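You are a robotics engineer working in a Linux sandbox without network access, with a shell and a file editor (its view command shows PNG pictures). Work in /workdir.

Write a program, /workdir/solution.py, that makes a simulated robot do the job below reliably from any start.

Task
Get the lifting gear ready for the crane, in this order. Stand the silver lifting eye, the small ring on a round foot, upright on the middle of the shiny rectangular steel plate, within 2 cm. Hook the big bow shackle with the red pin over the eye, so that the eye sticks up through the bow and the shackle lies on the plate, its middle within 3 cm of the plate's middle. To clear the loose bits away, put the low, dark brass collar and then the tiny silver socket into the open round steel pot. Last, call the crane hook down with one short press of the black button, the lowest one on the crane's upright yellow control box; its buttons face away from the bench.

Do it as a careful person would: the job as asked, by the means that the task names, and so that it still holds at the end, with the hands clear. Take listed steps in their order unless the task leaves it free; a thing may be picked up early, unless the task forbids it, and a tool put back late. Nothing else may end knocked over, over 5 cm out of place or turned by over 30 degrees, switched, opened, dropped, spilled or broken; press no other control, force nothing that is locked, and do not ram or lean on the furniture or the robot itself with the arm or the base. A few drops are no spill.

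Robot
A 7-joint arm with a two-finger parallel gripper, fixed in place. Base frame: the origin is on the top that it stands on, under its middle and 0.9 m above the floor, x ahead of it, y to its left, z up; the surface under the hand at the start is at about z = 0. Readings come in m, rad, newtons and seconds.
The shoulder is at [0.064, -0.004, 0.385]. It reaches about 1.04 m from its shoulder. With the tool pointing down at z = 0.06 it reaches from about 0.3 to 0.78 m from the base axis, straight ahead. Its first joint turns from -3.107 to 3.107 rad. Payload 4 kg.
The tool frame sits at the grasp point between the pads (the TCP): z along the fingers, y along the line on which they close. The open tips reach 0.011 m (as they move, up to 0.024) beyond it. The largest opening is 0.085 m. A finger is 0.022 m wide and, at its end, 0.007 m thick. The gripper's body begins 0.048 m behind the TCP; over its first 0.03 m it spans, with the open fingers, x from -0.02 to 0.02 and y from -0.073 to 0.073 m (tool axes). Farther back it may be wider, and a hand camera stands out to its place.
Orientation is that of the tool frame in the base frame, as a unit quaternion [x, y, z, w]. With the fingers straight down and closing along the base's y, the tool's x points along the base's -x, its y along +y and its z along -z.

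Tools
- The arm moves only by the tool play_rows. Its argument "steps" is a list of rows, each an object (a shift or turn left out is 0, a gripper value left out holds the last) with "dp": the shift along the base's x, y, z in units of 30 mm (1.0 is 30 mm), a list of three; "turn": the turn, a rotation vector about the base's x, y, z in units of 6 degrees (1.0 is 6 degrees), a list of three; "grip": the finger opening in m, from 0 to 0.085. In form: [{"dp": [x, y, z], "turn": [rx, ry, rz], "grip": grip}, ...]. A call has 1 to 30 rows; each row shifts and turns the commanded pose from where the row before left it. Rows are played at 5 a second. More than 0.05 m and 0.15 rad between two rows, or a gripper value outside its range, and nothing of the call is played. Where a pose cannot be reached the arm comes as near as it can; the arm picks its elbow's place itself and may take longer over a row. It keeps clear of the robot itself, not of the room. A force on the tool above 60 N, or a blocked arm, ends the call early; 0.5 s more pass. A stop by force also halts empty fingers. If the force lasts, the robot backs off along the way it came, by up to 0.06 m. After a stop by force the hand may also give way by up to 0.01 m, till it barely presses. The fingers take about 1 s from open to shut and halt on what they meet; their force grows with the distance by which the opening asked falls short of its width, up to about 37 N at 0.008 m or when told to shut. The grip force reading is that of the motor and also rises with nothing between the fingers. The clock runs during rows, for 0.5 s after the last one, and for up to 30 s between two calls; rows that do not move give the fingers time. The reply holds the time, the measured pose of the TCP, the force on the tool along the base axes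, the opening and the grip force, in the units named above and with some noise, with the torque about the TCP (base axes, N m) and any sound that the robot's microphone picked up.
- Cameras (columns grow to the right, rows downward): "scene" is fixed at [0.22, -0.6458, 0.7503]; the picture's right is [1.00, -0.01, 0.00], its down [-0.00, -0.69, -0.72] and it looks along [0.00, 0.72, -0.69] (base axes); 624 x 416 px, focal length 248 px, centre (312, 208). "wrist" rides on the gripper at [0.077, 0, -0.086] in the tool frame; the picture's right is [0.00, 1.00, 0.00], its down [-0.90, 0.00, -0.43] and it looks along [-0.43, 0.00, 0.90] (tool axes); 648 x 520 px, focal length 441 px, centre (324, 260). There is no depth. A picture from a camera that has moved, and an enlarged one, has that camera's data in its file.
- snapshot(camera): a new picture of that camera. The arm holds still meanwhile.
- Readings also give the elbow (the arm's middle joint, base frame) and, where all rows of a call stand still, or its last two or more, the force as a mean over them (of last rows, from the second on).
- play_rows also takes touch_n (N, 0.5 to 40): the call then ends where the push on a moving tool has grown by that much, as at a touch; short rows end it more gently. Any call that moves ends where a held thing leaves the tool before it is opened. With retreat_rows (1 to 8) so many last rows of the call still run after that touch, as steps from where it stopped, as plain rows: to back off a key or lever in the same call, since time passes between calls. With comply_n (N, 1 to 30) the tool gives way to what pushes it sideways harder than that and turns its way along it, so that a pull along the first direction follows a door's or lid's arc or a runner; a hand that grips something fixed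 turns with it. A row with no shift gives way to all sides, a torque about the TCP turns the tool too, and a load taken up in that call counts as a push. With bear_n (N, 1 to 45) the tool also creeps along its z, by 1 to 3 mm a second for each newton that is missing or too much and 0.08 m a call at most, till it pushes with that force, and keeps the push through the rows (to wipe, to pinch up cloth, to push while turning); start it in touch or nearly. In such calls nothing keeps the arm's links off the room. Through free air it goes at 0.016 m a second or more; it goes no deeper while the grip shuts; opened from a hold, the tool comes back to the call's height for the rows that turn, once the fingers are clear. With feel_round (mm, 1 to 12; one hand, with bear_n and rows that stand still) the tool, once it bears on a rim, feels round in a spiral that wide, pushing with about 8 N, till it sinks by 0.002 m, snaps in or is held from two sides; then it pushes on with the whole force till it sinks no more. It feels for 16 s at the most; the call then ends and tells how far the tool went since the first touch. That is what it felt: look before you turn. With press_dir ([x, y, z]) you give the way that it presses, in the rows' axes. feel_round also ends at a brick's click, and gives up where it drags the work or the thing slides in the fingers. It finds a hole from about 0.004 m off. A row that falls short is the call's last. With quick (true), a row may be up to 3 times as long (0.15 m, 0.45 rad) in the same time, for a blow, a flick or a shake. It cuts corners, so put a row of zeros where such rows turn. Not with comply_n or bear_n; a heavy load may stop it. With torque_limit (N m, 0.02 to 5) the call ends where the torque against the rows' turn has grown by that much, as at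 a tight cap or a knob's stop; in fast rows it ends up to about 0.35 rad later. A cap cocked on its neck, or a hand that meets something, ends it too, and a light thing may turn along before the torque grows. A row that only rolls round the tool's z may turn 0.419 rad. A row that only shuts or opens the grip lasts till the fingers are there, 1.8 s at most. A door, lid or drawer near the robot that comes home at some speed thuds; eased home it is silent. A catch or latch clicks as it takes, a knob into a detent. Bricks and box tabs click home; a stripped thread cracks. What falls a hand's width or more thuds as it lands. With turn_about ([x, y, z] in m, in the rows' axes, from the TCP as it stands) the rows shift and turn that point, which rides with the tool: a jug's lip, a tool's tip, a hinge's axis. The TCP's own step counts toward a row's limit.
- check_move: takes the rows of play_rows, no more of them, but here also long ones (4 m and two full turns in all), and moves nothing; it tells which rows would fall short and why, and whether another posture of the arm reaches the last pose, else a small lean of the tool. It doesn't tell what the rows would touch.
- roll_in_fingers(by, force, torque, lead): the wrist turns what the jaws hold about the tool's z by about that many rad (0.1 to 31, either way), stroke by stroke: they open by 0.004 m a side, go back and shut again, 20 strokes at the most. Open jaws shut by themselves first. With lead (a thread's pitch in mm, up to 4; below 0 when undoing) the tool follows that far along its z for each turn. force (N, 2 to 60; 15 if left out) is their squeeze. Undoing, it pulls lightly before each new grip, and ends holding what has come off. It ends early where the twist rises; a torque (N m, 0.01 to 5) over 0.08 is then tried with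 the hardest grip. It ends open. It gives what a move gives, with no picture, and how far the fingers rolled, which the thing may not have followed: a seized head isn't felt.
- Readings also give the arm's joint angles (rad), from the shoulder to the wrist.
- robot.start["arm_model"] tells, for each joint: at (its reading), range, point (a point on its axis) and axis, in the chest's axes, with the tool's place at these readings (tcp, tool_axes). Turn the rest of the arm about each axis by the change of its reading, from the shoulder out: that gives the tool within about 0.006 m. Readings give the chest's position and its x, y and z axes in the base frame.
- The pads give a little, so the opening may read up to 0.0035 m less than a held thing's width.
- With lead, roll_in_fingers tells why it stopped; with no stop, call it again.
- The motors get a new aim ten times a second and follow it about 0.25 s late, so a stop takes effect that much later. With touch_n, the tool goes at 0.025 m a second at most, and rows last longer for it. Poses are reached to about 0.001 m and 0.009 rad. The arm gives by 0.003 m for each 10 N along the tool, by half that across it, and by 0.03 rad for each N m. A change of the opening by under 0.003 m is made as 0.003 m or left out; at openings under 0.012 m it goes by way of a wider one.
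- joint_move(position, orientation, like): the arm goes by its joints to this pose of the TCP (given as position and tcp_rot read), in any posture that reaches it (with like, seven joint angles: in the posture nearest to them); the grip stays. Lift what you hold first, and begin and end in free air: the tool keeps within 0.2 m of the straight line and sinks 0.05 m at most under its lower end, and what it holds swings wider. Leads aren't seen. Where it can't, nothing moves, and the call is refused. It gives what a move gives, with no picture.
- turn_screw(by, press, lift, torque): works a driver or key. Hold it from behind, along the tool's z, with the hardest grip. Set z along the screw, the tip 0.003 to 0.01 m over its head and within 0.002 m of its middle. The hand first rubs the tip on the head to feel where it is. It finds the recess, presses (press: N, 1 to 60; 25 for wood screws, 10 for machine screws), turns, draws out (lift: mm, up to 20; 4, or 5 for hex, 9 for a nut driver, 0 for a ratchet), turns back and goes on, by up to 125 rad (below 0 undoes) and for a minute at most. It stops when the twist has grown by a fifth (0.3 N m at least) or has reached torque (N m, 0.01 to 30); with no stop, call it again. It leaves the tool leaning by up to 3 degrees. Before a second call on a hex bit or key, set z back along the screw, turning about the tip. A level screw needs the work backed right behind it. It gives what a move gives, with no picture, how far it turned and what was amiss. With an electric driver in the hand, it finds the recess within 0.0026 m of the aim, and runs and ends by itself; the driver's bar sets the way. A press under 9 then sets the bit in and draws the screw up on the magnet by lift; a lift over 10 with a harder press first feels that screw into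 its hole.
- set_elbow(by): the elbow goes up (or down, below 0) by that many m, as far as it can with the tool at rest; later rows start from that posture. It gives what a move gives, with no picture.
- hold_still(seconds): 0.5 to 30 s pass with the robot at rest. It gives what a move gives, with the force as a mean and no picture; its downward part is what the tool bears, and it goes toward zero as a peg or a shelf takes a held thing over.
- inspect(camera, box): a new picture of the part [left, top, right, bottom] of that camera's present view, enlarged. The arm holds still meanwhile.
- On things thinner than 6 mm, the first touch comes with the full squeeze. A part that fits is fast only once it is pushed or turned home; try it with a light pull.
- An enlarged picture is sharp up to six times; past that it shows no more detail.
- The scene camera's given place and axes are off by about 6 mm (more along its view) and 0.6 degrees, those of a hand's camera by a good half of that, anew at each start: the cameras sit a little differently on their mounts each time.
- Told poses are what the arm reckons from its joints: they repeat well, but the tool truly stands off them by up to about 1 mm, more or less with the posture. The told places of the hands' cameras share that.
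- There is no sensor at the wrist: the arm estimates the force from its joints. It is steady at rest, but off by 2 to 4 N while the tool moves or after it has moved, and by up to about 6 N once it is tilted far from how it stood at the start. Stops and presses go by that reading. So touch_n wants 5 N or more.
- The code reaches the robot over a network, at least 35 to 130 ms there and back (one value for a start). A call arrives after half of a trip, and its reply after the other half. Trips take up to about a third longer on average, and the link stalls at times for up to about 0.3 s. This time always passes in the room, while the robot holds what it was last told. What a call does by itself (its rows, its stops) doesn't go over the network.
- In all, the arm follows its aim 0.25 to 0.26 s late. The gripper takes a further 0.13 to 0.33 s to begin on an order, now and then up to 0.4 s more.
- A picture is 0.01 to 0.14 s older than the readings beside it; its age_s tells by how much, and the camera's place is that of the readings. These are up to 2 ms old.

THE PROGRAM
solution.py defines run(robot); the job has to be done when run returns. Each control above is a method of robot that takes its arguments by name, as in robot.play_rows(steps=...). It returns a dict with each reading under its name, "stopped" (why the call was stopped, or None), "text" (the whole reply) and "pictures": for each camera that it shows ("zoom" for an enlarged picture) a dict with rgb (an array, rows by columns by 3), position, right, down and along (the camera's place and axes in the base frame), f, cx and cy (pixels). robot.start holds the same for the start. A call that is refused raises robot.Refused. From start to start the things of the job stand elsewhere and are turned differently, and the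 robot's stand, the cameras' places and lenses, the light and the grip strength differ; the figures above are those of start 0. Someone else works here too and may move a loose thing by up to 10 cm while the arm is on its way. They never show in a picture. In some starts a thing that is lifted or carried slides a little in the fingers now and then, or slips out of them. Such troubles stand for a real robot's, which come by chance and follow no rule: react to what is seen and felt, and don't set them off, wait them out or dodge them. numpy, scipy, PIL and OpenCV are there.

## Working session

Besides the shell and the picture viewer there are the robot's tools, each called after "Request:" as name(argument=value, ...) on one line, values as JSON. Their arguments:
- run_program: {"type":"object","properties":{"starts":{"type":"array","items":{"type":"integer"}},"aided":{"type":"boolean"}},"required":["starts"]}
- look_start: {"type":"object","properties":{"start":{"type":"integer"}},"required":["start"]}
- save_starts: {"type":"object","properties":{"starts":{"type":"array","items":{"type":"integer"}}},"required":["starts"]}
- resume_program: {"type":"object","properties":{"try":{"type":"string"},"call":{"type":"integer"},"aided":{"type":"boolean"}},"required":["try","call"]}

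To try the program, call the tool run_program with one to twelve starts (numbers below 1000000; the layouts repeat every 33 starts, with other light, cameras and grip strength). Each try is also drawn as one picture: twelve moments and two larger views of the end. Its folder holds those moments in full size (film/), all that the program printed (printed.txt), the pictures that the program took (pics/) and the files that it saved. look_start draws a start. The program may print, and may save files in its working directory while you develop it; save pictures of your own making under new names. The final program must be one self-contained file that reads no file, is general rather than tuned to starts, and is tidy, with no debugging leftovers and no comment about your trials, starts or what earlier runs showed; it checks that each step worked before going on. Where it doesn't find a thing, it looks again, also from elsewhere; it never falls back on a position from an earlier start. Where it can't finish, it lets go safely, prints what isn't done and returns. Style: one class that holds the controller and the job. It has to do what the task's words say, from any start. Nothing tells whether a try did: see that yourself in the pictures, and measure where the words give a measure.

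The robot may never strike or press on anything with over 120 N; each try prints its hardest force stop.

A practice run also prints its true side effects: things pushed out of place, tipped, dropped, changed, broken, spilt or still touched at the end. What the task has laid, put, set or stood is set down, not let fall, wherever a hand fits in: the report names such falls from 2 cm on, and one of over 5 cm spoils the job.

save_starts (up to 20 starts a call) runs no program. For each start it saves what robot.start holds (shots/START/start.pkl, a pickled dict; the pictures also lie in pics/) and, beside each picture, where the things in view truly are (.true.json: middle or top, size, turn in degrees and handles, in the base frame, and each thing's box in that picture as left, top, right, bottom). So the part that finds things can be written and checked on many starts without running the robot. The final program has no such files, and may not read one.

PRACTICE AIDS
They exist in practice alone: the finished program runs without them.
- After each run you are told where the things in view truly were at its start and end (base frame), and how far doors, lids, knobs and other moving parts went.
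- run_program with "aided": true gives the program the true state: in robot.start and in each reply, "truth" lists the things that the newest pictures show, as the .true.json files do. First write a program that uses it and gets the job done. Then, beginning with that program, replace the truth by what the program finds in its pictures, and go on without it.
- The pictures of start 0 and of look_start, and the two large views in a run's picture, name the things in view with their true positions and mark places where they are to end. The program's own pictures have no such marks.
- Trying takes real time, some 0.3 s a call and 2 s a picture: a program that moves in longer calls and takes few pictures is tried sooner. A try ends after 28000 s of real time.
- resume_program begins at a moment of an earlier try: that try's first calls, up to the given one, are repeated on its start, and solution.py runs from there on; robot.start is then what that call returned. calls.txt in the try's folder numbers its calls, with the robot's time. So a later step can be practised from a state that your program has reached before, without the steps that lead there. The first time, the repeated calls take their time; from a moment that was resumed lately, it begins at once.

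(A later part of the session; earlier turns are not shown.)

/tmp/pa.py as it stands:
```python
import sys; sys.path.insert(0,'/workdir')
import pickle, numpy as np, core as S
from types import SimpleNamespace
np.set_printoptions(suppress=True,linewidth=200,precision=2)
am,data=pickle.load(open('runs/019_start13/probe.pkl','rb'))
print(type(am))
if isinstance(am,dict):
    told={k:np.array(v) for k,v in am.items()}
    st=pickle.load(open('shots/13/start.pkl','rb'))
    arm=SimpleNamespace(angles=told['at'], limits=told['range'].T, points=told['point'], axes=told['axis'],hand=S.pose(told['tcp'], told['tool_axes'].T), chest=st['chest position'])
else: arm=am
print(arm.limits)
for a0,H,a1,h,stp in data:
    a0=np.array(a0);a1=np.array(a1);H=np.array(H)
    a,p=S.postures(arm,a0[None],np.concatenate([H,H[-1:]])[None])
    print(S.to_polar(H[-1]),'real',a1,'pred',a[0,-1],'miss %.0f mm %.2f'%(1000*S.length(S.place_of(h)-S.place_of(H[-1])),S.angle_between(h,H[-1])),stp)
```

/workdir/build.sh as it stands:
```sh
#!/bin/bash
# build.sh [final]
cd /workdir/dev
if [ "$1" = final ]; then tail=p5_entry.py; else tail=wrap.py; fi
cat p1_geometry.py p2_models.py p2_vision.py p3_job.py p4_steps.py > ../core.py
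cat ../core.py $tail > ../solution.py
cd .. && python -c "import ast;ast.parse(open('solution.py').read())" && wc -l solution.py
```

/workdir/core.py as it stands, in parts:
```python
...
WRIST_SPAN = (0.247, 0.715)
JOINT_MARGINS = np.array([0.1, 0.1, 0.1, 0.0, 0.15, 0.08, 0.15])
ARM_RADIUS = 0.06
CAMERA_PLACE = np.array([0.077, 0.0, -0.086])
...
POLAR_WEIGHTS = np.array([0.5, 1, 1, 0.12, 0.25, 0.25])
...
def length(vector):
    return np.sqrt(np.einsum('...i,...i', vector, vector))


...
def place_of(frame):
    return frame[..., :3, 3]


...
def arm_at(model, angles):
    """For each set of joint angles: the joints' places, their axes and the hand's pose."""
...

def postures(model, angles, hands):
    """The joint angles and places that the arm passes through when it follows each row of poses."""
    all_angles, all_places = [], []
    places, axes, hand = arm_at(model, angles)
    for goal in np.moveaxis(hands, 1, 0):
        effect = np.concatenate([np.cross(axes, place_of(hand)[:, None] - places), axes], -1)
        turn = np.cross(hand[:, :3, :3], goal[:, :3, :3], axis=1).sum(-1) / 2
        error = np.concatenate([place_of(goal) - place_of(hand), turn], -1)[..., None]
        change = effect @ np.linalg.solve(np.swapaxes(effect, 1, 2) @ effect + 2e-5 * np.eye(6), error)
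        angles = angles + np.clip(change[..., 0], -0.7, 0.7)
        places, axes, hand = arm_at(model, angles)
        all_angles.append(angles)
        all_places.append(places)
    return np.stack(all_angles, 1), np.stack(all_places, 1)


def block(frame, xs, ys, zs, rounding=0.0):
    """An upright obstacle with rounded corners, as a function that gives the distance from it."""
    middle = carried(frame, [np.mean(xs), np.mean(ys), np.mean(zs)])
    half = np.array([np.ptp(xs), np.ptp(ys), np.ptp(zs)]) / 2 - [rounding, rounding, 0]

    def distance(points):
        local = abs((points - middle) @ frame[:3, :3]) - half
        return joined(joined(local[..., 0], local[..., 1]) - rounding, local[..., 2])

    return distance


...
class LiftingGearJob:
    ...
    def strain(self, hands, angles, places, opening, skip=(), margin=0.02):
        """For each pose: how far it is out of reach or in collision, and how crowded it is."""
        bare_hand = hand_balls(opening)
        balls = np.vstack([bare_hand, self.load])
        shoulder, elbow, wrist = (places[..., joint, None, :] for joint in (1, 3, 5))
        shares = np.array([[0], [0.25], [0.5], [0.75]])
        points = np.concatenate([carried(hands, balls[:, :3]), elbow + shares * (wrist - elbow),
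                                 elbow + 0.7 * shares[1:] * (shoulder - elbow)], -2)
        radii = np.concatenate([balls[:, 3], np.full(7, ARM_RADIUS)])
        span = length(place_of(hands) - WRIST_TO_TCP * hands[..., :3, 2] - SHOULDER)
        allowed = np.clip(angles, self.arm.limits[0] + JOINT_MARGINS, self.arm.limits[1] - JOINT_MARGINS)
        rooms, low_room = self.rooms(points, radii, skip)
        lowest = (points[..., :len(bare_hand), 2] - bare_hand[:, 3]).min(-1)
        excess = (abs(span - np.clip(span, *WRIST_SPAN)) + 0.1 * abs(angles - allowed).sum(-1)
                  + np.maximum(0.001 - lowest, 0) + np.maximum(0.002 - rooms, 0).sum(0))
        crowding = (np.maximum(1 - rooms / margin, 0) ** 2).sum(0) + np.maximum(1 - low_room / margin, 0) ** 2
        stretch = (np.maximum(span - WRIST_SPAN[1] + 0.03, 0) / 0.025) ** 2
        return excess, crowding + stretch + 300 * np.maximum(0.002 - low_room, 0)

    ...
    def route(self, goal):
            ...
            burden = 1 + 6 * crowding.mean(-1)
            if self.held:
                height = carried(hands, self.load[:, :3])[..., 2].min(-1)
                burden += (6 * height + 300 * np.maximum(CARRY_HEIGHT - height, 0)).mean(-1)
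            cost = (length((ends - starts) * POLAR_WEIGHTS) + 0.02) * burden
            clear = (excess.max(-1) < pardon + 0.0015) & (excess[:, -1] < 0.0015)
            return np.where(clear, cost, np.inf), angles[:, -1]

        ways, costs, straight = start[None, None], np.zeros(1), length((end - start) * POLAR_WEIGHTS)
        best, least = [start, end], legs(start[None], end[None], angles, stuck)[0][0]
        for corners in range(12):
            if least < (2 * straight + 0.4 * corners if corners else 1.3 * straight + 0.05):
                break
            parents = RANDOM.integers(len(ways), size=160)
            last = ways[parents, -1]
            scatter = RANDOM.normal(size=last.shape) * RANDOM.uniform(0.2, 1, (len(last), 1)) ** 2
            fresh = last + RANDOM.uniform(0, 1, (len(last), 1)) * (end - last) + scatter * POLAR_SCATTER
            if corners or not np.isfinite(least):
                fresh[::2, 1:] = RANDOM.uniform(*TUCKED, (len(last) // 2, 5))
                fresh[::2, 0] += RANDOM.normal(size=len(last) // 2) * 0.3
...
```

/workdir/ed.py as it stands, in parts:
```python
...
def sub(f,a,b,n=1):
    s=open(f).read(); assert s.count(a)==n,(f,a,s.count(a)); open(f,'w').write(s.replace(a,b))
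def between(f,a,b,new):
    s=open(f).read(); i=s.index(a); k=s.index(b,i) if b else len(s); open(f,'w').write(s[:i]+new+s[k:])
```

```bash
cd /workdir && export OMP_NUM_THREADS=1 OPENBLAS_NUM_THREADS=1 && cat ed.py && cat > /tmp/e1.py <<'EOF'
import sys; sys.path.insert(0,'/workdir')
from ed import *
between(G,'def postures(model','def block(','''def least_change(effect, error, ease):
    """The least turn of the joints that makes up for an error of the hand; ease is how readily each one turns."""
    eased = effect * ease[..., None]
    return (eased @ np.linalg.solve(np.swapaxes(effect, 1, 2) @ eased + 2e-5 * np.eye(6), error[..., None]))[..., 0]


def postures(model, angles, hands):
    """The joint angles and places that the arm passes through when it follows each row of poses.

    A joint that comes to the end of its range stays there, as long as the others can take over.
    """
    all_angles, all_places = [], []
    places, axes, hand = arm_at(model, angles)
    for goal in np.moveaxis(hands, 1, 0):
        effect = np.concatenate([np.cross(axes, place_of(hand)[:, None] - places), axes], -1)
        turn = np.cross(hand[:, :3, :3], goal[:, :3, :3], axis=1).sum(-1) / 2
        error = np.concatenate([place_of(goal) - place_of(hand), turn], -1)
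        wanted = angles + least_change(effect, error, np.ones(7))
        allowed = np.clip(wanted, *model.limits)
        rest = np.einsum('njk,nj->nk', effect, wanted - allowed)
        change = allowed - angles + least_change(effect, rest, np.where(allowed == wanted, 1, 0.005))
        angles = angles + np.clip(change, -0.7, 0.7)
        places, axes, hand = arm_at(model, angles)
        all_angles.append(angles)
        all_places.append(places)
    return np.stack(all_angles, 1), np.stack(all_places, 1)


''')
EOF
python /tmp/e1.py && ./build.sh && python /tmp/pa.py | sed -n '4,26p'
```

```text
G,M,V,J,P='dev/p1_geometry.py','dev/p2_models.py','dev/p2_vision.py','dev/p3_job.py','dev/p4_steps.py'
def sub(f,a,b,n=1):
    s=open(f).read(); assert s.count(a)==n,(f,a,s.count(a)); open(f,'w').write(s.replace(a,b))
def between(f,a,b,new):
    s=open(f).read(); i=s.index(a); k=s.index(b,i) if b else len(s); open(f,'w').write(s[:i]+new+s[k:])
1558 solution.py
[-1.4   0.33  0.3  -1.75  0.    0.  ] real [-1.34  0.18  0.07  2.03 -0.02  0.93 -1.73] pred [-1.35  0.19  0.06  2.03 -0.01  0.93 -1.73] miss 1 mm 0.00 None
[-0.65  0.33  0.3  -1.88  0.    0.  ] real [-0.87  0.2  -0.26  2.02  0.07  0.93 -1.95] pred [-0.87  0.2  -0.26  2.02  0.06  0.93 -1.94] miss 1 mm 0.00 None
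[ 0.1   0.33  0.3  -2.    0.    0.  ] real [-0.37  0.23 -0.55  2.01  0.15  0.94 -2.15] pred [-0.38  0.23 -0.57  2.01  0.16  0.94 -2.17] miss 0 mm 0.01 None
[ 0.1  0.5  0.3 -2.   0.   0. ] real [-0.19  0.59 -0.47  1.47  0.27  1.15 -2.23] pred [-0.19  0.59 -0.48  1.46  0.29  1.15 -2.23] miss 1 mm 0.00 None
[ 0.1   0.5   0.3  -2.36 -0.    0.  ] real [-0.14  0.57 -0.39  1.47  0.23  1.14 -2.55] pred [-0.13  0.58 -0.38  1.47  0.22  1.14 -2.54] miss 1 mm 0.01 None
[ 0.1   0.5   0.3  -2.72 -0.    0.  ] real [-0.08  0.56 -0.29  1.48  0.16  1.13 -2.85] pred [-0.09  0.56 -0.3   1.47  0.17  1.13 -2.86] miss 1 mm 0.00 None
[ 0.1   0.5   0.3  -3.08 -0.    0.  ] real [ 0.11  0.54  0.03  1.48 -0.02  1.12 -3.06] pred [ 0.12  0.54  0.05  1.48 -0.03  1.12 -3.05] miss 1 mm 0.01 None
[ 0.1   0.5   0.3   2.84 -0.    0.  ] real [ 0.56  0.62  0.77  1.5  -0.45  1.21 -3.05] pred [ 0.56  0.62  0.78  1.5  -0.45  1.21 -3.05] miss 0 mm 0.00 None
[0.1  0.5  0.3  2.48 0.   0.  ] real [ 0.8   0.92  1.44  1.51 -0.91  1.5  -3.06] pred [ 0.8   0.92  1.44  1.51 -0.91  1.51 -3.05] miss 0 mm 0.00 None
[ 0.1  0.5  0.3 -2.9  0.  -0. ] real [ 0.76  0.81  1.25  1.51 -0.78  1.39 -2.26] pred [ 0.76  0.81  1.26  1.5  -0.77  1.39 -2.26] miss 0 mm 0.00 None
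[ 0.1  0.5  0.3 -2.   0.   0. ] real [ 0.69  0.71  1.04  1.5  -0.62  1.29 -1.48] pred [ 0.68  0.71  1.04  1.5  -0.63  1.29 -1.47] miss 1 mm 0.01 None
[ 0.1   0.31  0.16 -2.    0.    0.  ] real [ 0.74  0.61  0.91  2.3  -0.88  0.63 -1.06] pred [ 0.75  0.6   0.9   2.3  -0.87  0.62 -1.07] miss 1 mm 0.00 None
[ 0.1   0.31  0.16 -2.37 -0.    0.  ] real [ 0.8   0.65  1.    2.31 -0.94  0.68 -1.37] pred [ 0.8   0.65  1.    2.31 -0.94  0.69 -1.37] miss 0 mm 0.00 None
[ 0.1   0.31  0.16 -2.75 -0.    0.  ] real [ 0.85  0.69  1.08  2.31 -0.99  0.74 -1.68] pred [ 0.85  0.69  1.09  2.31 -0.99  0.75 -1.68] miss 0 mm 0.00 None
[ 0.1   0.31  0.16 -3.12 -0.    0.  ] real [ 0.89  0.74  1.17  2.3  -1.03  0.81 -2.01] pred [ 0.89  0.74  1.17  2.31 -1.04  0.81 -2.  ] miss 1 mm 0.01 None
[ 0.1   0.31  0.16  2.78 -0.    0.  ] real [ 0.92  0.8   1.25  2.31 -1.08  0.89 -2.33] pred [ 0.92  0.79  1.24  2.31 -1.07  0.88 -2.33] miss 1 mm 0.00 None
[ 0.1   0.31  0.16  2.41 -0.    0.  ] real [ 0.95  0.84  1.31  2.31 -1.11  0.94 -2.66] pred [ 0.95  0.85  1.32  2.31 -1.11  0.95 -2.66] miss 0 mm 0.01 None
[ 0.1   0.31  0.16  2.03 -0.    0.  ] real [ 0.97  0.91  1.38  2.31 -1.13  1.02 -3.01] pred [ 0.97  0.9   1.37  2.31 -1.14  1.01 -3.01] miss 0 mm 0.00 None
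[ 0.1   0.31  0.16  1.66 -0.    0.  ] real [ 0.89  1.67  2.1   2.31 -1.28  2.02 -3.06] pred [ 0.88  1.68  2.11  2.31 -1.27  2.04 -3.06] miss 1 mm 0.01 None
[0.1  0.31 0.16 1.28 0.   0.  ] real [ 0.87  1.69  2.12  2.31 -1.27  2.05 -3.06] pred [ 0.83  1.74  2.19  2.32 -1.25  2.14 -3.37] miss 1 mm 0.36 None
[0.1  0.31 0.16 3.07 0.   0.01] real [ 0.98  1.35  1.8   2.32 -1.26  1.6  -1.74] pred [ 0.98  1.36  1.81  2.31 -1.26  1.6  -1.75] miss 1 mm 0.01 None
[ 0.1   0.31  0.16 -2.14  0.    0.  ] real [ 1.    1.24  1.7   2.32 -1.24  1.45 -0.72] pred [ 1.    1.25  1.71  2.31 -1.24  1.46 -0.72] miss 1 mm 0.00 None
[ 0.1   0.31  0.16 -1.07  0.    0.  ] real [ 1.    1.13  1.61  2.32 -1.22  1.3   0.3 ] pred [ 1.    1.12  1.6   2.31 -1.21  1.29  0.29] miss 0 mm 0.00 None
```

```bash
cd /workdir && export OMP_NUM_THREADS=1 OPENBLAS_NUM_THREADS=1 && cat > /tmp/e2.py <<'EOF'
import sys; sys.path.insert(0,'/workdir')
from ed import *
sub(G,"JOINT_MARGINS = np.array([0.1, 0.1, 0.1, 0.0, 0.15, 0.08, 0.15])\n","EASY_ANGLES = np.array([2.6, 1.7, 1.6, 2.6, 1.1, 1.75, 2.6])\n")
sub(J,"        allowed = np.clip(angles, self.arm.limits[0] + JOINT_MARGINS, self.arm.limits[1] - JOINT_MARGINS)\n","        overrun = np.maximum(abs(angles - np.clip(angles, *self.arm.limits)) - 0.005, 0).sum(-1)\n")
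sub(J,"0.1 * abs(angles - allowed).sum(-1)","0.1 * overrun")
sub(J,"        return excess, crowding + stretch + 300","        contortion = np.minimum(np.maximum(abs(angles) - EASY_ANGLES, 0) ** 2 * 5, 1.5).sum(-1)\n        return excess, crowding + stretch + contortion + 300")
sub(J,"ways, costs, straight = start[None, None], np.zeros(1), length((end - start) * POLAR_WEIGHTS)","ways, costs, direct = start[None, None], np.zeros(1), length((end - start) * POLAR_WEIGHTS)")
sub(J,"(2 * straight + 0.4 * corners if corners else 1.3 * straight + 0.05)","(2 * direct + 0.4 * corners if corners else 1.3 * direct + 0.05)")
EOF
python /tmp/e2.py && ./build.sh && (python kin.py $(seq 0 2 32) > /tmp/k0.txt 2>&1 & python kin.py $(seq 1 2 31) > /tmp/k1.txt 2>&1; wait; sort -n /tmp/k0.txt /tmp/k1.txt)
```

```text
1559 solution.py
0 cpu 17 t 151 ['no plan_grasp', 'DRAG', 'c fall 19 off 16 lean 14', 's fall 9 off 28 lean 9']
1 cpu 12 t 142 ['DRAW-IN 0.000 0.01', 'c fall 20 off 17 lean 15', 's fall 14 off 26 lean 14']
2 cpu 12 t 128 ['c fall 19 off 16 lean 13', 's fall 10 off 27 lean 14']
3 cpu 12 t 144 ['c fall 25 off 15 lean 23', 's fall 21 off 14 lean 18']
4 cpu 18 t 171 ['no plan_grasp', 'DRAG', 'c fall 25 off 24 lean 33', 's fall 22 off 19 lean 34']
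5 cpu 12 t 138 ['DRAW-IN 0.019 4.59', 'c fall 23 off 19 lean 27', 's fall 20 off 14 lean 27']
6 cpu 13 t 137 ['DRAW-IN 0.000 0.78', 'c fall 23 off 18 lean 26', 's fall 18 off 15 lean 22']
7 cpu 13 t 131 ['c fall 19 off 16 lean 17', 's fall 14 off 33 lean 10']
8 cpu 13 t 140 ['c fall 29 off 21 lean 35', 's fall 25 off 24 lean 31']
9 cpu 13 t 130 ['DRAW-IN 0.000 0.29', 'c fall 19 off 16 lean 11', 's fall 6 off 33 lean 9']
10 cpu 12 t 135 ['c fall 25 off 20 lean 32', 's fall 21 off 18 lean 31']
11 cpu 17 t 131 ['c fall 21 off 15 lean 18', 's fall 14 off 24 lean 22']
12 cpu 16 t 130 ['c fall 19 off 15 lean 13', 's fall 10 off 27 lean 8']
13 cpu 12 t 125 ['DRAW-IN 0.006 1.41', 'c fall 26 off 20 lean 34', 's fall 22 off 14 lean 33']
14 cpu 12 t 143 ['DRAW-IN 0.048 10.91', 'c fall 27 off 25 lean 34', 's fall 23 off 12 lean 35']
15 cpu 12 t 137 ['c fall 19 off 15 lean 9', 's fall 10 off 27 lean 6']
16 cpu 11 t 123 ['c fall 24 off 18 lean 27', 's fall 16 off 9 lean 24']
17 cpu 11 t 144 ['c fall 19 off 16 lean 12', 's fall 8 off 32 lean 10']
18 cpu 11 t 139 ['c fall 19 off 13 lean 14', 's fall 10 off 19 lean 12']
19 cpu 16 t 161 ['no plan_grasp', 'DRAG', 'c fall 19 off 16 lean 14', 's fall 7 off 33 lean 10']
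20 cpu 11 t 145 ['DRAW-IN 0.006 1.98', 'c fall 14 off 17 lean 2', 's fall 7 off 33 lean 10']
21 cpu 11 t 126 ['DRAW-IN 0.001 0.88', 'c fall 19 off 16 lean 12', 's fall 9 off 38 lean 6']
22 cpu 11 t 124 ['DRAW-IN 0.000 0.00', 'c fall 20 off 19 lean 21', 's fall 16 off 24 lean 20']
23 cpu 11 t 124 ['c fall 25 off 18 lean 31', 's fall 29 off 25 lean 25']
24 cpu 11 t 134 ['c fall 19 off 13 lean 7', 's fall 7 off 30 lean 8']
25 cpu 12 t 144 ['c fall 19 off 14 lean 13', 's fall 9 off 32 lean 12']
26 cpu 11 t 132 ['c fall 19 off 16 lean 14', 's fall 11 off 20 lean 3']
27 cpu 12 t 127 ['DRAW-IN 0.000 0.00', 'c fall 24 off 17 lean 29', 's fall 28 off 27 lean 22']
28 cpu 11 t 120 ['DRAW-IN 0.006 1.48', 'c fall 17 off 16 lean 8', 's fall 6 off 33 lean 9']
29 cpu 12 t 130 ['DRAW-IN 0.000 0.00', 'c fall 19 off 16 lean 13', 's fall 7 off 32 lean 9']
30 cpu 11 t 138 ['DRAW-IN 0.021 3.81', 'c fall 18 off 22 lean 20', 's fall 12 off 26 lean 21']
31 cpu 11 t 122 ['c fall 31 off 18 lean 35', 's fall 23 off 19 lean 36']
32 cpu 17 t 158 ['no plan_grasp', 'DRAG', 'c fall 20 off 17 lean 18', 's fall 13 off 20 lean 19']
```

Request:
run_program(starts=[131,100,105,114,116,117,121,122,123,124,125,128], aided=true)

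```text
start 131: the program ran to its end; ended at 288 s after 189 calls; force stops 0; side effects: none; picture: runs/020_start131/film.png
truly, at the start (base frame, m): lifting eye middle [0.067, 0.415, 0.031], turned -55.0 degrees; jig plate middle [0.295, 0.321, 0.01], turned -46.0 degrees; brass collar middle [0.075, 0.53, 0.01], turned 164.0 degrees; oil pot middle [0.232, 0.757, 0.04], turned 173.0 degrees; socket middle [0.387, 0.639, 0.014], turned -4.0 degrees; crane emergency stop middle [0.52, 0.558, 0.31], slid to 0.0 (shut 0.0, open 0.012)
truly, at the end (base frame, m): lifting eye middle [0.295, 0.321, 0.051], turned -46.0 degrees; jig plate middle [0.295, 0.321, 0.01], turned -46.0 degrees; big bow shackle middle [0.286, 0.332, 0.034], turned -46.0 degrees; oil pot middle [0.233, 0.758, 0.04], turned 173.0 degrees; crane hoist down button middle [0.494, 0.558, 0.16], slid to -0.0 (shut 0.0, open 0.005); crane emergency stop middle [0.52, 0.558, 0.31], slid to 0.0 (shut 0.0, open 0.012)
truly, parts that move: crane emergency stop slides from 0 (shut) to 12 (open) mm: 0 at the start, 0 to 0 on the way, 0 at the end; crane hoist down button slides from 0 (shut) to 5 (open) mm: -0 at the start, -0 to -0 on the way, -0 at the end; crane hoist up button slides from 0 (shut) to 5 (open) mm: -0 at the start, -0 to -0 on the way, -0 at the end; dot marker mark button slides from 0 (shut) to 5 (open) mm: -0 at the start, -0 to -0 on the way, -0 at the end; dot marker stylus slides from 0 (shut) to 58 (open) mm: 0 at the start, 0 to 0 on the way, 0 at the end; dot marker power switch turns from 0 (shut) to 90 (open) degrees: 0 at the start, 0 to 0 on the way, 0 at the end

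start 100: the program ran to its end; ended at 393 s after 267 calls; force stops 0; side effects: none; picture: runs/020_start100/film.png
truly, at the start (base frame, m): lifting eye middle [0.386, 0.181, 0.031], turned 43.0 degrees; jig plate middle [0.184, -0.271, 0.01], turned -85.0 degrees; big bow shackle middle [0.443, -0.176, 0.014], turned -90.0 degrees; brass collar middle [0.722, -0.105, 0.01], turned 72.0 degrees; oil pot middle [0.767, -0.245, 0.04], turned 38.0 degrees; socket middle [0.396, -0.353, 0.014], turned 69.0 degrees; crane hoist down button middle [0.558, -0.494, 0.16], slid to -0.0 (shut 0.0, open 0.005); micrometer middle [0.398, 0.094, 0.008], turned -3.0 degrees; dot marker mark button middle [0.745, 0.005, 0.059], slid to -0.0 (shut 0.0, open 0.005); dot marker stylus middle [0.83, 0.07, 0.174], slid to 0.0 (shut 0.0, open 0.058)
truly, at the end (base frame, m): lifting eye middle [0.191, -0.27, 0.051], turned -71.0 degrees; jig plate middle [0.184, -0.271, 0.01], turned -85.0 degrees; big bow shackle middle [0.188, -0.258, 0.034], turned -71.0 degrees; oil pot middle [0.767, -0.245, 0.04], turned 38.0 degrees; crane hoist down button middle [0.558, -0.494, 0.16], slid to -0.0 (shut 0.0, open 0.005); crane hoist up button middle [0.558, -0.494, 0.23], slid to -0.0 (shut 0.0, open 0.005); crane emergency stop middle [0.558, -0.52, 0.31], slid to 0.0 (shut 0.0, open 0.012)
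truly, parts that move: crane hoist down button slides from 0 (shut) to 5 (open) mm: -0 at the start, -0 to -0 on the way, -0 at the end; dot marker mark button slides from 0 (shut) to 5 (open) mm: -0 at the start, -0 to -0 on the way, -0 at the end; dot marker stylus slides from 0 (shut) to 58 (open) mm: 0 at the start, 0 to 0 on the way, 0 at the end; crane emergency stop slides from 0 (shut) to 12 (open) mm: 0 at the start, 0 to 0 on the way, 0 at the end; crane hoist up button slides from 0 (shut) to 5 (open) mm: -0 at the start, -0 to -0 on the way, -0 at the end; dot marker power switch turns from 0 (shut) to 90 (open) degrees: 0 at the start, 0 to 0 on the way, 0 at the end; main bench gauge drawer slides from 0 (shut) to 400 (open) mm: 0 at the start, 0 to 0 on the way, 0 at the end; main bench drill drawer slides from 0 (shut) to 400 (open) mm: 0 at the start, 0 to 0 on the way, 0 at the end

start 105: the program ran to its end; ended at 268 s after 176 calls; force stops 0; side effects: none; picture: runs/020_start105/film.png
truly, at the start (base frame, m): lifting eye middle [0.456, -0.227, 0.031], turned -23.0 degrees; jig plate middle [0.327, -0.342, 0.01], turned 3.0 degrees; big bow shackle middle [0.355, -0.067, 0.014], turned -135.0 degrees; brass collar middle [0.569, -0.293, 0.01], turned 53.0 degrees; oil pot middle [0.553, -0.652, 0.04], turned 147.0 degrees; dot marker stylus middle [0.778, -0.325, 0.174], slid to 0.0 (shut 0.0, open 0.058); dot marker mark button middle [0.672, -0.311, 0.059], slid to -0.0 (shut 0.0, open 0.005); micrometer middle [0.581, -0.053, 0.008], turned -48.0 degrees
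truly, at the end (base frame, m): lifting eye middle [0.332, -0.342, 0.051], turned -178.0 degrees; jig plate middle [0.327, -0.342, 0.01], turned 3.0 degrees; big bow shackle middle [0.343, -0.341, 0.034], turned -178.0 degrees; oil pot middle [0.554, -0.656, 0.04], turned 146.0 degrees; crane hoist down button middle [0.187, -0.531, 0.16], slid to -0.0 (shut 0.0, open 0.005); crane hoist up button middle [0.187, -0.531, 0.23], slid to -0.0 (shut 0.0, open 0.005); crane emergency stop middle [0.169, -0.55, 0.31], slid to 0.0 (shut 0.0, open 0.012)
truly, parts that move: dot marker stylus slides from 0 (shut) to 58 (open) mm: 0 at the start, 0 to 0 on the way, 0 at the end; dot marker mark button slides from 0 (shut) to 5 (open) mm: -0 at the start, -0 to -0 on the way, -0 at the end; crane emergency stop slides from 0 (shut) to 12 (open) mm: 0 at the start, 0 to 0 on the way, 0 at the end; crane hoist down button slides from 0 (shut) to 5 (open) mm: -0 at the start, -0 to -0 on the way, -0 at the end; crane hoist up button slides from 0 (shut) to 5 (open) mm: -0 at the start, -0 to -0 on the way, -0 at the end; dot marker power switch turns from 0 (shut) to 90 (open) degrees: 0 at the start, 0 to 0 on the way, 0 at the end

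start 114: the program ran to its end; ended at 239 s after 163 calls; force stops 0; side effects: none; picture: runs/020_start114/film.png
truly, at the start (base frame, m): lifting eye middle [0.469, -0.043, 0.031], turned 91.0 degrees; jig plate middle [0.206, -0.22, 0.01], turned 87.0 degrees; big bow shackle middle [0.3, 0.048, 0.014], turned -90.0 degrees; brass collar middle [0.692, 0.003, 0.01], turned -3.0 degrees; oil pot middle [0.693, -0.282, 0.04], turned -176.0 degrees; socket middle [0.536, -0.285, 0.014], turned 51.0 degrees; crane hoist down button middle [0.608, -0.444, 0.16], slid to -0.0 (shut 0.0, open 0.005); crane hoist up button middle [0.608, -0.444, 0.23], slid to -0.0 (shut 0.0, open 0.005); crane emergency stop middle [0.608, -0.47, 0.31], slid to 0.0 (shut 0.0, open 0.012); micrometer middle [0.466, 0.144, 0.008], turned -3.0 degrees; dot marker mark button middle [0.795, 0.055, 0.059], slid to -0.0 (shut 0.0, open 0.005)
truly, at the end (base frame, m): lifting eye middle [0.209, -0.22, 0.051], turned 86.0 degrees; jig plate middle [0.206, -0.22, 0.01], turned 87.0 degrees; big bow shackle middle [0.208, -0.234, 0.034], turned 87.0 degrees; brass collar middle [0.708, -0.287, 0.016], turned -8.0 degrees; oil pot middle [0.693, -0.282, 0.04], turned -176.0 degrees; crane hoist down button middle [0.608, -0.444, 0.16], slid to -0.0 (shut 0.0, open 0.005); crane hoist up button middle [0.608, -0.444, 0.23], slid to -0.0 (shut 0.0, open 0.005); crane emergency stop middle [0.608, -0.47, 0.31], slid to 0.0 (shut 0.0, open 0.012)
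truly, parts that move: crane hoist down button slides from 0 (shut) to 5 (open) mm: -0 at the start, -0 to -0 on the way, -0 at the end; crane hoist up button slides from 0 (shut) to 5 (open) mm: -0 at the start, -0 to -0 on the way, -0 at the end; crane emergency stop slides from 0 (shut) to 12 (open) mm: 0 at the start, 0 to 0 on the way, 0 at the end; dot marker mark button slides from 0 (shut) to 5 (open) mm: -0 at the start, -0 to -0 on the way, -0 at the end; dot marker stylus slides from 0 (shut) to 58 (open) mm: 0 at the start, 0 to 0 on the way, 0 at the end; main bench gauge drawer slides from 0 (shut) to 400 (open) mm: 0 at the start, 0 to 0 on the way, 0 at the end; dot marker power switch turns from 0 (shut) to 90 (open) degrees: 0 at the start, 0 to 0 on the way, 0 at the end

start 116: the program ran to its end; ended at 239 s after 155 calls; force stops 0; side effects: none; picture: runs/020_start116/film.png
truly, at the start (base frame, m): lifting eye middle [0.413, 0.316, 0.031], turned -36.0 degrees; jig plate middle [0.391, -0.07, 0.01], turned -6.0 degrees; big bow shackle middle [0.201, 0.233, 0.014], turned -90.0 degrees; brass collar middle [0.598, -0.096, 0.01], turned -132.0 degrees; oil pot middle [0.638, 0.13, 0.04], turned 105.0 degrees; socket middle [0.672, 0.034, 0.014], turned 163.0 degrees; crane hoist down button middle [0.508, -0.244, 0.16], slid to -0.0 (shut 0.0, open 0.005); micrometer middle [0.448, 0.244, 0.008], turned -3.0 degrees; dot marker stylus middle [0.78, 0.32, 0.174], slid to 0.0 (shut 0.0, open 0.058); dot marker mark button middle [0.695, 0.255, 0.059], slid to -0.0 (shut 0.0, open 0.005)
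truly, at the end (base frame, m): lifting eye middle [0.396, -0.071, 0.051], turned -6.0 degrees; jig plate middle [0.391, -0.07, 0.01], turned -6.0 degrees; big bow shackle middle [0.406, -0.072, 0.034], turned 173.0 degrees; oil pot middle [0.639, 0.127, 0.04], turned 106.0 degrees; crane hoist down button middle [0.508, -0.244, 0.16], slid to -0.0 (shut 0.0, open 0.005); crane hoist up button middle [0.508, -0.244, 0.23], slid to -0.0 (shut 0.0, open 0.005); crane emergency stop middle [0.508, -0.27, 0.31], slid to 0.0 (shut 0.0, open 0.012)
truly, parts that move: crane hoist down button slides from 0 (shut) to 5 (open) mm: -0 at the start, -0 to -0 on the way, -0 at the end; dot marker stylus slides from 0 (shut) to 58 (open) mm: 0 at the start, 0 to 0 on the way, 0 at the end; dot marker mark button slides from 0 (shut) to 5 (open) mm: -0 at the start, -0 to -0 on the way, -0 at the end; crane hoist up button slides from 0 (shut) to 5 (open) mm: -0 at the start, -0 to -0 on the way, -0 at the end; crane emergency stop slides from 0 (shut) to 12 (open) mm: 0 at the start, 0 to 0 on the way, 0 at the end; dot marker power switch turns from 0 (shut) to 90 (open) degrees: 0 at the start, 0 to 0 on the way, 0 at the end; main bench gauge drawer slides from 0 (shut) to 400 (open) mm: 0 at the start, 0 to 0 on the way, 0 at the end

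start 117: the program ran to its end; ended at 219 s after 154 calls; force stops 0; side effects: none; picture: runs/020_start117/film.png
truly, at the start (base frame, m): lifting eye middle [0.557, 0.007, 0.031], turned 73.0 degrees; jig plate middle [0.342, -0.29, 0.01], turned 141.0 degrees; big bow shackle middle [0.422, 0.003, 0.014], turned -90.0 degrees; brass collar middle [0.533, -0.245, 0.01], turned 47.0 degrees; oil pot middle [0.792, -0.136, 0.04], turned -130.0 degrees; socket middle [0.691, -0.225, 0.014], turned 113.0 degrees; crane hoist down button middle [0.558, -0.494, 0.16], slid to -0.0 (shut 0.0, open 0.005); crane emergency stop middle [0.558, -0.52, 0.31], slid to 0.0 (shut 0.0, open 0.012); crane hoist up button middle [0.558, -0.494, 0.23], slid to -0.0 (shut 0.0, open 0.005)
truly, at the end (base frame, m): lifting eye middle [0.342, -0.292, 0.051], turned -39.0 degrees; jig plate middle [0.342, -0.29, 0.01], turned 141.0 degrees; big bow shackle middle [0.352, -0.301, 0.034], turned 141.0 degrees; oil pot middle [0.794, -0.14, 0.04], turned -130.0 degrees; crane hoist down button middle [0.558, -0.494, 0.16], slid to -0.0 (shut 0.0, open 0.005); crane hoist up button middle [0.558, -0.494, 0.23], slid to -0.0 (shut 0.0, open 0.005); crane emergency stop middle [0.558, -0.52, 0.31], slid to 0.0 (shut 0.0, open 0.012)
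truly, parts that move: crane hoist down button slides from 0 (shut) to 5 (open) mm: -0 at the start, -0 to -0 on the way, -0 at the end; crane emergency stop slides from 0 (shut) to 12 (open) mm: 0 at the start, 0 to 0 on the way, 0 at the end; crane hoist up button slides from 0 (shut) to 5 (open) mm: -0 at the start, -0 to -0 on the way, -0 at the end; dot marker mark button slides from 0 (shut) to 5 (open) mm: -0 at the start, -0 to -0 on the way, -0 at the end; dot marker stylus slides from 0 (shut) to 58 (open) mm: 0 at the start, 0 to 0 on the way, 0 at the end; dot marker power switch turns from 0 (shut) to 90 (open) degrees: 0 at the start, 0 to 0 on the way, 0 at the end; main bench gauge drawer slides from 0 (shut) to 400 (open) mm: 0 at the start, 0 to 0 on the way, 0 at the end

start 121: the program ran to its end; ended at 310 s after 207 calls; force stops 0; side effects: none; picture: runs/020_start121/film.png
truly, at the start (base frame, m): lifting eye middle [0.523, -0.056, 0.031], turned 156.0 degrees; jig plate middle [0.37, -0.2, 0.01], turned 160.0 degrees; big bow shackle middle [0.317, -0.001, 0.014], turned -90.0 degrees; brass collar middle [0.753, -0.079, 0.01], turned -76.0 degrees; oil pot middle [0.818, -0.242, 0.04], turned 175.0 degrees; socket middle [0.804, -0.143, 0.014], turned 96.0 degrees; crane hoist down button middle [0.558, -0.494, 0.16], slid to -0.0 (shut 0.0, open 0.005); crane emergency stop middle [0.558, -0.52, 0.31], slid to 0.0 (shut 0.0, open 0.012); crane hoist up button middle [0.558, -0.494, 0.23], slid to -0.0 (shut 0.0, open 0.005)
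truly, at the end (base frame, m): lifting eye middle [0.373, -0.199, 0.051], turned 159.0 degrees; jig plate middle [0.37, -0.2, 0.01], turned 160.0 degrees; big bow shackle middle [0.384, -0.203, 0.034], turned 161.0 degrees; oil pot middle [0.819, -0.241, 0.04], turned 174.0 degrees; crane hoist down button middle [0.558, -0.494, 0.16], slid to -0.0 (shut 0.0, open 0.005); crane hoist up button middle [0.558, -0.494, 0.23], slid to -0.0 (shut 0.0, open 0.005); crane emergency stop middle [0.558, -0.52, 0.31], slid to 0.0 (shut 0.0, open 0.012)
truly, parts that move: crane hoist down button slides from 0 (shut) to 5 (open) mm: -0 at the start, -0 to -0 on the way, -0 at the end; crane emergency stop slides from 0 (shut) to 12 (open) mm: 0 at the start, 0 to 0 on the way, 0 at the end; crane hoist up button slides from 0 (shut) to 5 (open) mm: -0 at the start, -0 to -0 on the way, -0 at the end; dot marker mark button slides from 0 (shut) to 5 (open) mm: -0 at the start, -0 to -0 on the way, -0 at the end; dot marker stylus slides from 0 (shut) to 58 (open) mm: 0 at the start, 0 to 0 on the way, 0 at the end; dot marker power switch turns from 0 (shut) to 90 (open) degrees: 0 at the start, 0 to 0 on the way, 0 at the end; demagnetiser power switch turns from 0 (shut) to 90 (open) degrees: 90 at the start, 90 to 90 on the way, 90 at the end

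start 122: the program ran to its end; ended at 226 s after 146 calls; force stops 0; side effects: none; picture: runs/020_start122/film.png
truly, at the start (base frame, m): lifting eye middle [0.542, -0.129, 0.031], turned 13.0 degrees; jig plate middle [0.379, -0.281, 0.01], turned -49.0 degrees; big bow shackle middle [0.342, 0.008, 0.014], turned -90.0 degrees; brass collar middle [0.708, -0.342, 0.01], turned -67.0 degrees; oil pot middle [0.842, -0.329, 0.04], turned -80.0 degrees; socket middle [0.56, -0.22, 0.014], turned 134.0 degrees; crane hoist down button middle [0.558, -0.494, 0.16], slid to -0.0 (shut 0.0, open 0.005); micrometer middle [0.546, 0.094, 0.008], turned -3.0 degrees; dot marker mark button middle [0.745, 0.005, 0.059], slid to -0.0 (shut 0.0, open 0.005); dot marker stylus middle [0.83, 0.07, 0.174], slid to 0.0 (shut 0.0, open 0.058)
truly, at the end (base frame, m): lifting eye middle [0.379, -0.283, 0.051], turned 134.0 degrees; jig plate middle [0.379, -0.281, 0.01], turned -49.0 degrees; big bow shackle middle [0.371, -0.274, 0.034], turned -44.0 degrees; oil pot middle [0.85, -0.335, 0.04], turned -84.0 degrees; crane hoist down button middle [0.558, -0.494, 0.16], slid to -0.0 (shut 0.0, open 0.005); crane hoist up button middle [0.558, -0.494, 0.23], slid to -0.0 (shut 0.0, open 0.005); crane emergency stop middle [0.558, -0.52, 0.31], slid to 0.0 (shut 0.0, open 0.012)
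truly, parts that move: crane hoist down button slides from 0 (shut) to 5 (open) mm: -0 at the start, -0 to -0 on the way, -0 at the end; dot marker mark button slides from 0 (shut) to 5 (open) mm: -0 at the start, -0 to -0 on the way, -0 at the end; dot marker stylus slides from 0 (shut) to 58 (open) mm: 0 at the start, 0 to 0 on the way, 0 at the end; crane emergency stop slides from 0 (shut) to 12 (open) mm: 0 at the start, 0 to 0 on the way, 0 at the end; crane hoist up button slides from 0 (shut) to 5 (open) mm: -0 at the start, -0 to -0 on the way, -0 at the end; dot marker power switch turns from 0 (shut) to 90 (open) degrees: 0 at the start, 0 to 0 on the way, 0 at the end; main bench gauge drawer slides from 0 (shut) to 400 (open) mm: 0 at the start, 0 to 0 on the way, 0 at the end

start 123: the program ran to its end; ended at 350 s after 251 calls; force stops 0; side effects: none; picture: runs/020_start123/film.png
truly, at the start (base frame, m): lifting eye middle [0.455, 0.007, 0.031], turned 39.0 degrees; jig plate middle [0.369, -0.264, 0.01], turned 117.0 degrees; big bow shackle middle [0.32, 0.0, 0.014], turned -90.0 degrees; brass collar middle [0.645, 0.087, 0.01], turned -38.0 degrees; oil pot middle [0.687, -0.266, 0.04], turned -139.0 degrees; socket middle [0.816, -0.291, 0.014], turned -72.0 degrees; micrometer middle [0.498, 0.135, 0.008], turned -3.0 degrees; dot marker stylus middle [0.83, 0.07, 0.174], slid to 0.0 (shut 0.0, open 0.058); paste tin middle [0.57, 0.28, 0.035], turned -3.0 degrees; dot marker mark button middle [0.745, 0.005, 0.059], slid to -0.0 (shut 0.0, open 0.005)
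truly, at the end (base frame, m): lifting eye middle [0.369, -0.261, 0.051], turned -63.0 degrees; jig plate middle [0.369, -0.264, 0.01], turned 117.0 degrees; big bow shackle middle [0.364, -0.251, 0.034], turned -62.0 degrees; brass collar middle [0.706, -0.264, 0.016], turned -61.0 degrees; oil pot middle [0.689, -0.265, 0.04], turned -140.0 degrees; crane hoist down button middle [0.558, -0.494, 0.16], slid to -0.0 (shut 0.0, open 0.005); crane hoist up button middle [0.558, -0.494, 0.23], slid to -0.0 (shut 0.0, open 0.005); crane emergency stop middle [0.558, -0.52, 0.31], slid to 0.0 (shut 0.0, open 0.012)
truly, parts that move: dot marker stylus slides from 0 (shut) to 58 (open) mm: 0 at the start, 0 to 0 on the way, 0 at the end; dot marker mark button slides from 0 (shut) to 5 (open) mm: -0 at the start, -0 to -0 on the way, -0 at the end; crane hoist down button slides from 0 (shut) to 5 (open) mm: -0 at the start, -0 to -0 on the way, -0 at the end; crane emergency stop slides from 0 (shut) to 12 (open) mm: 0 at the start, 0 to 0 on the way, 0 at the end; crane hoist up button slides from 0 (shut) to 5 (open) mm: -0 at the start, -0 to -0 on the way, -0 at the end; dot marker power switch turns from 0 (shut) to 90 (open) degrees: 0 at the start, 0 to 0 on the way, 0 at the end

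start 124: the program ran to its end; ended at 694 s after 430 calls; force stops 0; side effects: none; picture: runs/020_start124/film.png
truly, at the start (base frame, m): lifting eye middle [0.44, 0.081, 0.031], turned 40.0 degrees; jig plate middle [0.423, -0.324, 0.01], turned 157.0 degrees; big bow shackle middle [0.497, -0.067, 0.014], turned -90.0 degrees; brass collar middle [0.612, 0.15, 0.01], turned 25.0 degrees; oil pot middle [0.759, -0.143, 0.04], turned 145.0 degrees; socket middle [0.392, -0.049, 0.014], turned -18.0 degrees; crane hoist down button middle [0.558, -0.494, 0.16], slid to -0.0 (shut 0.0, open 0.005); crane emergency stop middle [0.558, -0.52, 0.31], slid to 0.0 (shut 0.0, open 0.012); crane hoist up button middle [0.558, -0.494, 0.23], slid to -0.0 (shut 0.0, open 0.005)
truly, at the end (base frame, m): lifting eye middle [0.42, -0.324, 0.051], turned -24.0 degrees; jig plate middle [0.423, -0.324, 0.01], turned 157.0 degrees; big bow shackle middle [0.407, -0.319, 0.034], turned -24.0 degrees; oil pot middle [0.759, -0.143, 0.04], turned 145.0 degrees; socket middle [0.306, -0.037, 0.008], turned -96.0 degrees; crane hoist down button middle [0.558, -0.494, 0.16], slid to -0.0 (shut 0.0, open 0.005); micrometer middle [0.498, 0.195, 0.008], turned -3.0 degrees; main bench gauge drawer middle [0.14, -0.174, -0.235], slid to 0.0 (shut 0.0, open 0.4)
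truly, parts that move: crane hoist down button slides from 0 (shut) to 5 (open) mm: -0 at the start, -0 to -0 on the way, -0 at the end; crane emergency stop slides from 0 (shut) to 12 (open) mm: 0 at the start, 0 to 0 on the way, 0 at the end; crane hoist up button slides from 0 (shut) to 5 (open) mm: -0 at the start, -0 to -0 on the way, -0 at the end; dot marker mark button slides from 0 (shut) to 5 (open) mm: -0 at the start, -0 to -0 on the way, -0 at the end; dot marker stylus slides from 0 (shut) to 58 (open) mm: 0 at the start, 0 to 0 on the way, 0 at the end; dot marker power switch turns from 0 (shut) to 90 (open) degrees: 0 at the start, 0 to 0 on the way, 0 at the end; main bench gauge drawer slides from 0 (shut) to 400 (open) mm: 0 at the start, 0 to 0 on the way, 0 at the end
Not done: put the socket into the pot (there is no clear way to take the socket)
Not done: call the hook down (there is no clear way to take the socket)

start 125: the program ran to its end; ended at 233 s after 158 calls; force stops 0; side effects: none; picture: runs/020_start125/film.png
truly, at the start (base frame, m): lifting eye middle [0.33, -0.336, 0.031], turned -73.0 degrees; jig plate middle [0.015, -0.418, 0.01], turned 132.0 degrees; big bow shackle middle [0.1, -0.244, 0.014], turned -135.0 degrees; brass collar middle [0.253, -0.563, 0.01], turned -135.0 degrees; oil pot middle [0.274, -0.677, 0.04], turned 73.0 degrees; socket middle [0.356, -0.761, 0.014], turned 70.0 degrees
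truly, at the end (base frame, m): lifting eye middle [0.019, -0.419, 0.051], turned -49.0 degrees; jig plate middle [0.015, -0.418, 0.01], turned 132.0 degrees; big bow shackle middle [0.026, -0.427, 0.034], turned 130.0 degrees; brass collar middle [0.274, -0.691, 0.016], turned -96.0 degrees; oil pot middle [0.274, -0.677, 0.04], turned 73.0 degrees; socket middle [0.289, -0.664, 0.014], turned 143.0 degrees; crane hoist up button middle [0.117, -0.743, 0.23], slid to -0.0 (shut 0.0, open 0.005); crane emergency stop middle [0.098, -0.762, 0.31], slid to 0.0 (shut 0.0, open 0.012)
truly, parts that move: crane emergency stop slides from 0 (shut) to 12 (open) mm: 0 at the start, 0 to 0 on the way, 0 at the end; dot marker mark button slides from 0 (shut) to 5 (open) mm: -0 at the start, -0 to -0 on the way, -0 at the end; dot marker stylus slides from 0 (shut) to 58 (open) mm: 0 at the start, 0 to 0 on the way, 0 at the end; dot marker power switch turns from 0 (shut) to 90 (open) degrees: 0 at the start, 0 to 0 on the way, 0 at the end; crane hoist down button slides from 0 (shut) to 5 (open) mm: -0 at the start, -0 to -0 on the way, -0 at the end; crane hoist up button slides from 0 (shut) to 5 (open) mm: -0 at the start, -0 to -0 on the way, -0 at the end

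start 128: the program ran to its end; ended at 377 s after 210 calls; force stops 0; side effects: none; picture: runs/020_start128/film.png
truly, at the start (base frame, m): lifting eye middle [0.496, 0.054, 0.031], turned -132.0 degrees; jig plate middle [0.196, -0.256, 0.01], turned 17.0 degrees; big bow shackle middle [0.434, -0.171, 0.014], turned -90.0 degrees; brass collar middle [0.536, 0.142, 0.01], turned 95.0 degrees; oil pot middle [0.637, -0.161, 0.04], turned 20.0 degrees; socket middle [0.668, -0.298, 0.014], turned -66.0 degrees; crane hoist down button middle [0.508, -0.444, 0.16], slid to -0.0 (shut 0.0, open 0.005); crane emergency stop middle [0.508, -0.47, 0.31], slid to 0.0 (shut 0.0, open 0.012)
truly, at the end (base frame, m): lifting eye middle [0.195, -0.257, 0.051], turned -164.0 degrees; jig plate middle [0.196, -0.256, 0.01], turned 17.0 degrees; big bow shackle middle [0.184, -0.261, 0.035], turned 16.0 degrees; oil pot middle [0.638, -0.161, 0.04], turned 20.0 degrees; crane hoist down button middle [0.508, -0.444, 0.16], slid to -0.0 (shut 0.0, open 0.005); crane hoist up button middle [0.508, -0.444, 0.23], slid to -0.0 (shut 0.0, open 0.005); crane emergency stop middle [0.508, -0.47, 0.31], slid to 0.0 (shut 0.0, open 0.012)
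truly, parts that move: crane hoist down button slides from 0 (shut) to 5 (open) mm: -0 at the start, -0 to -0 on the way, -0 at the end; crane emergency stop slides from 0 (shut) to 12 (open) mm: 0 at the start, 0 to 0 on the way, 0 at the end; crane hoist up button slides from 0 (shut) to 5 (open) mm: -0 at the start, -0 to -0 on the way, -0 at the end; dot marker stylus slides from 0 (shut) to 58 (open) mm: 0 at the start, 0 to 0 on the way, 0 at the end; dot marker mark button slides from 0 (shut) to 5 (open) mm: -0 at the start, -0 to -0 on the way, -0 at the end; dot marker power switch turns from 0 (shut) to 90 (open) degrees: 0 at the start, 0 to 0 on the way, 0 at the end; demagnetiser power switch turns from 0 (shut) to 90 (open) degrees: 90 at the start, 90 to 90 on the way, 90 at the end; main bench gauge drawer slides from 0 (shut) to 400 (open) mm: 0 at the start, 0 to 0 on the way, 0 at the end
```

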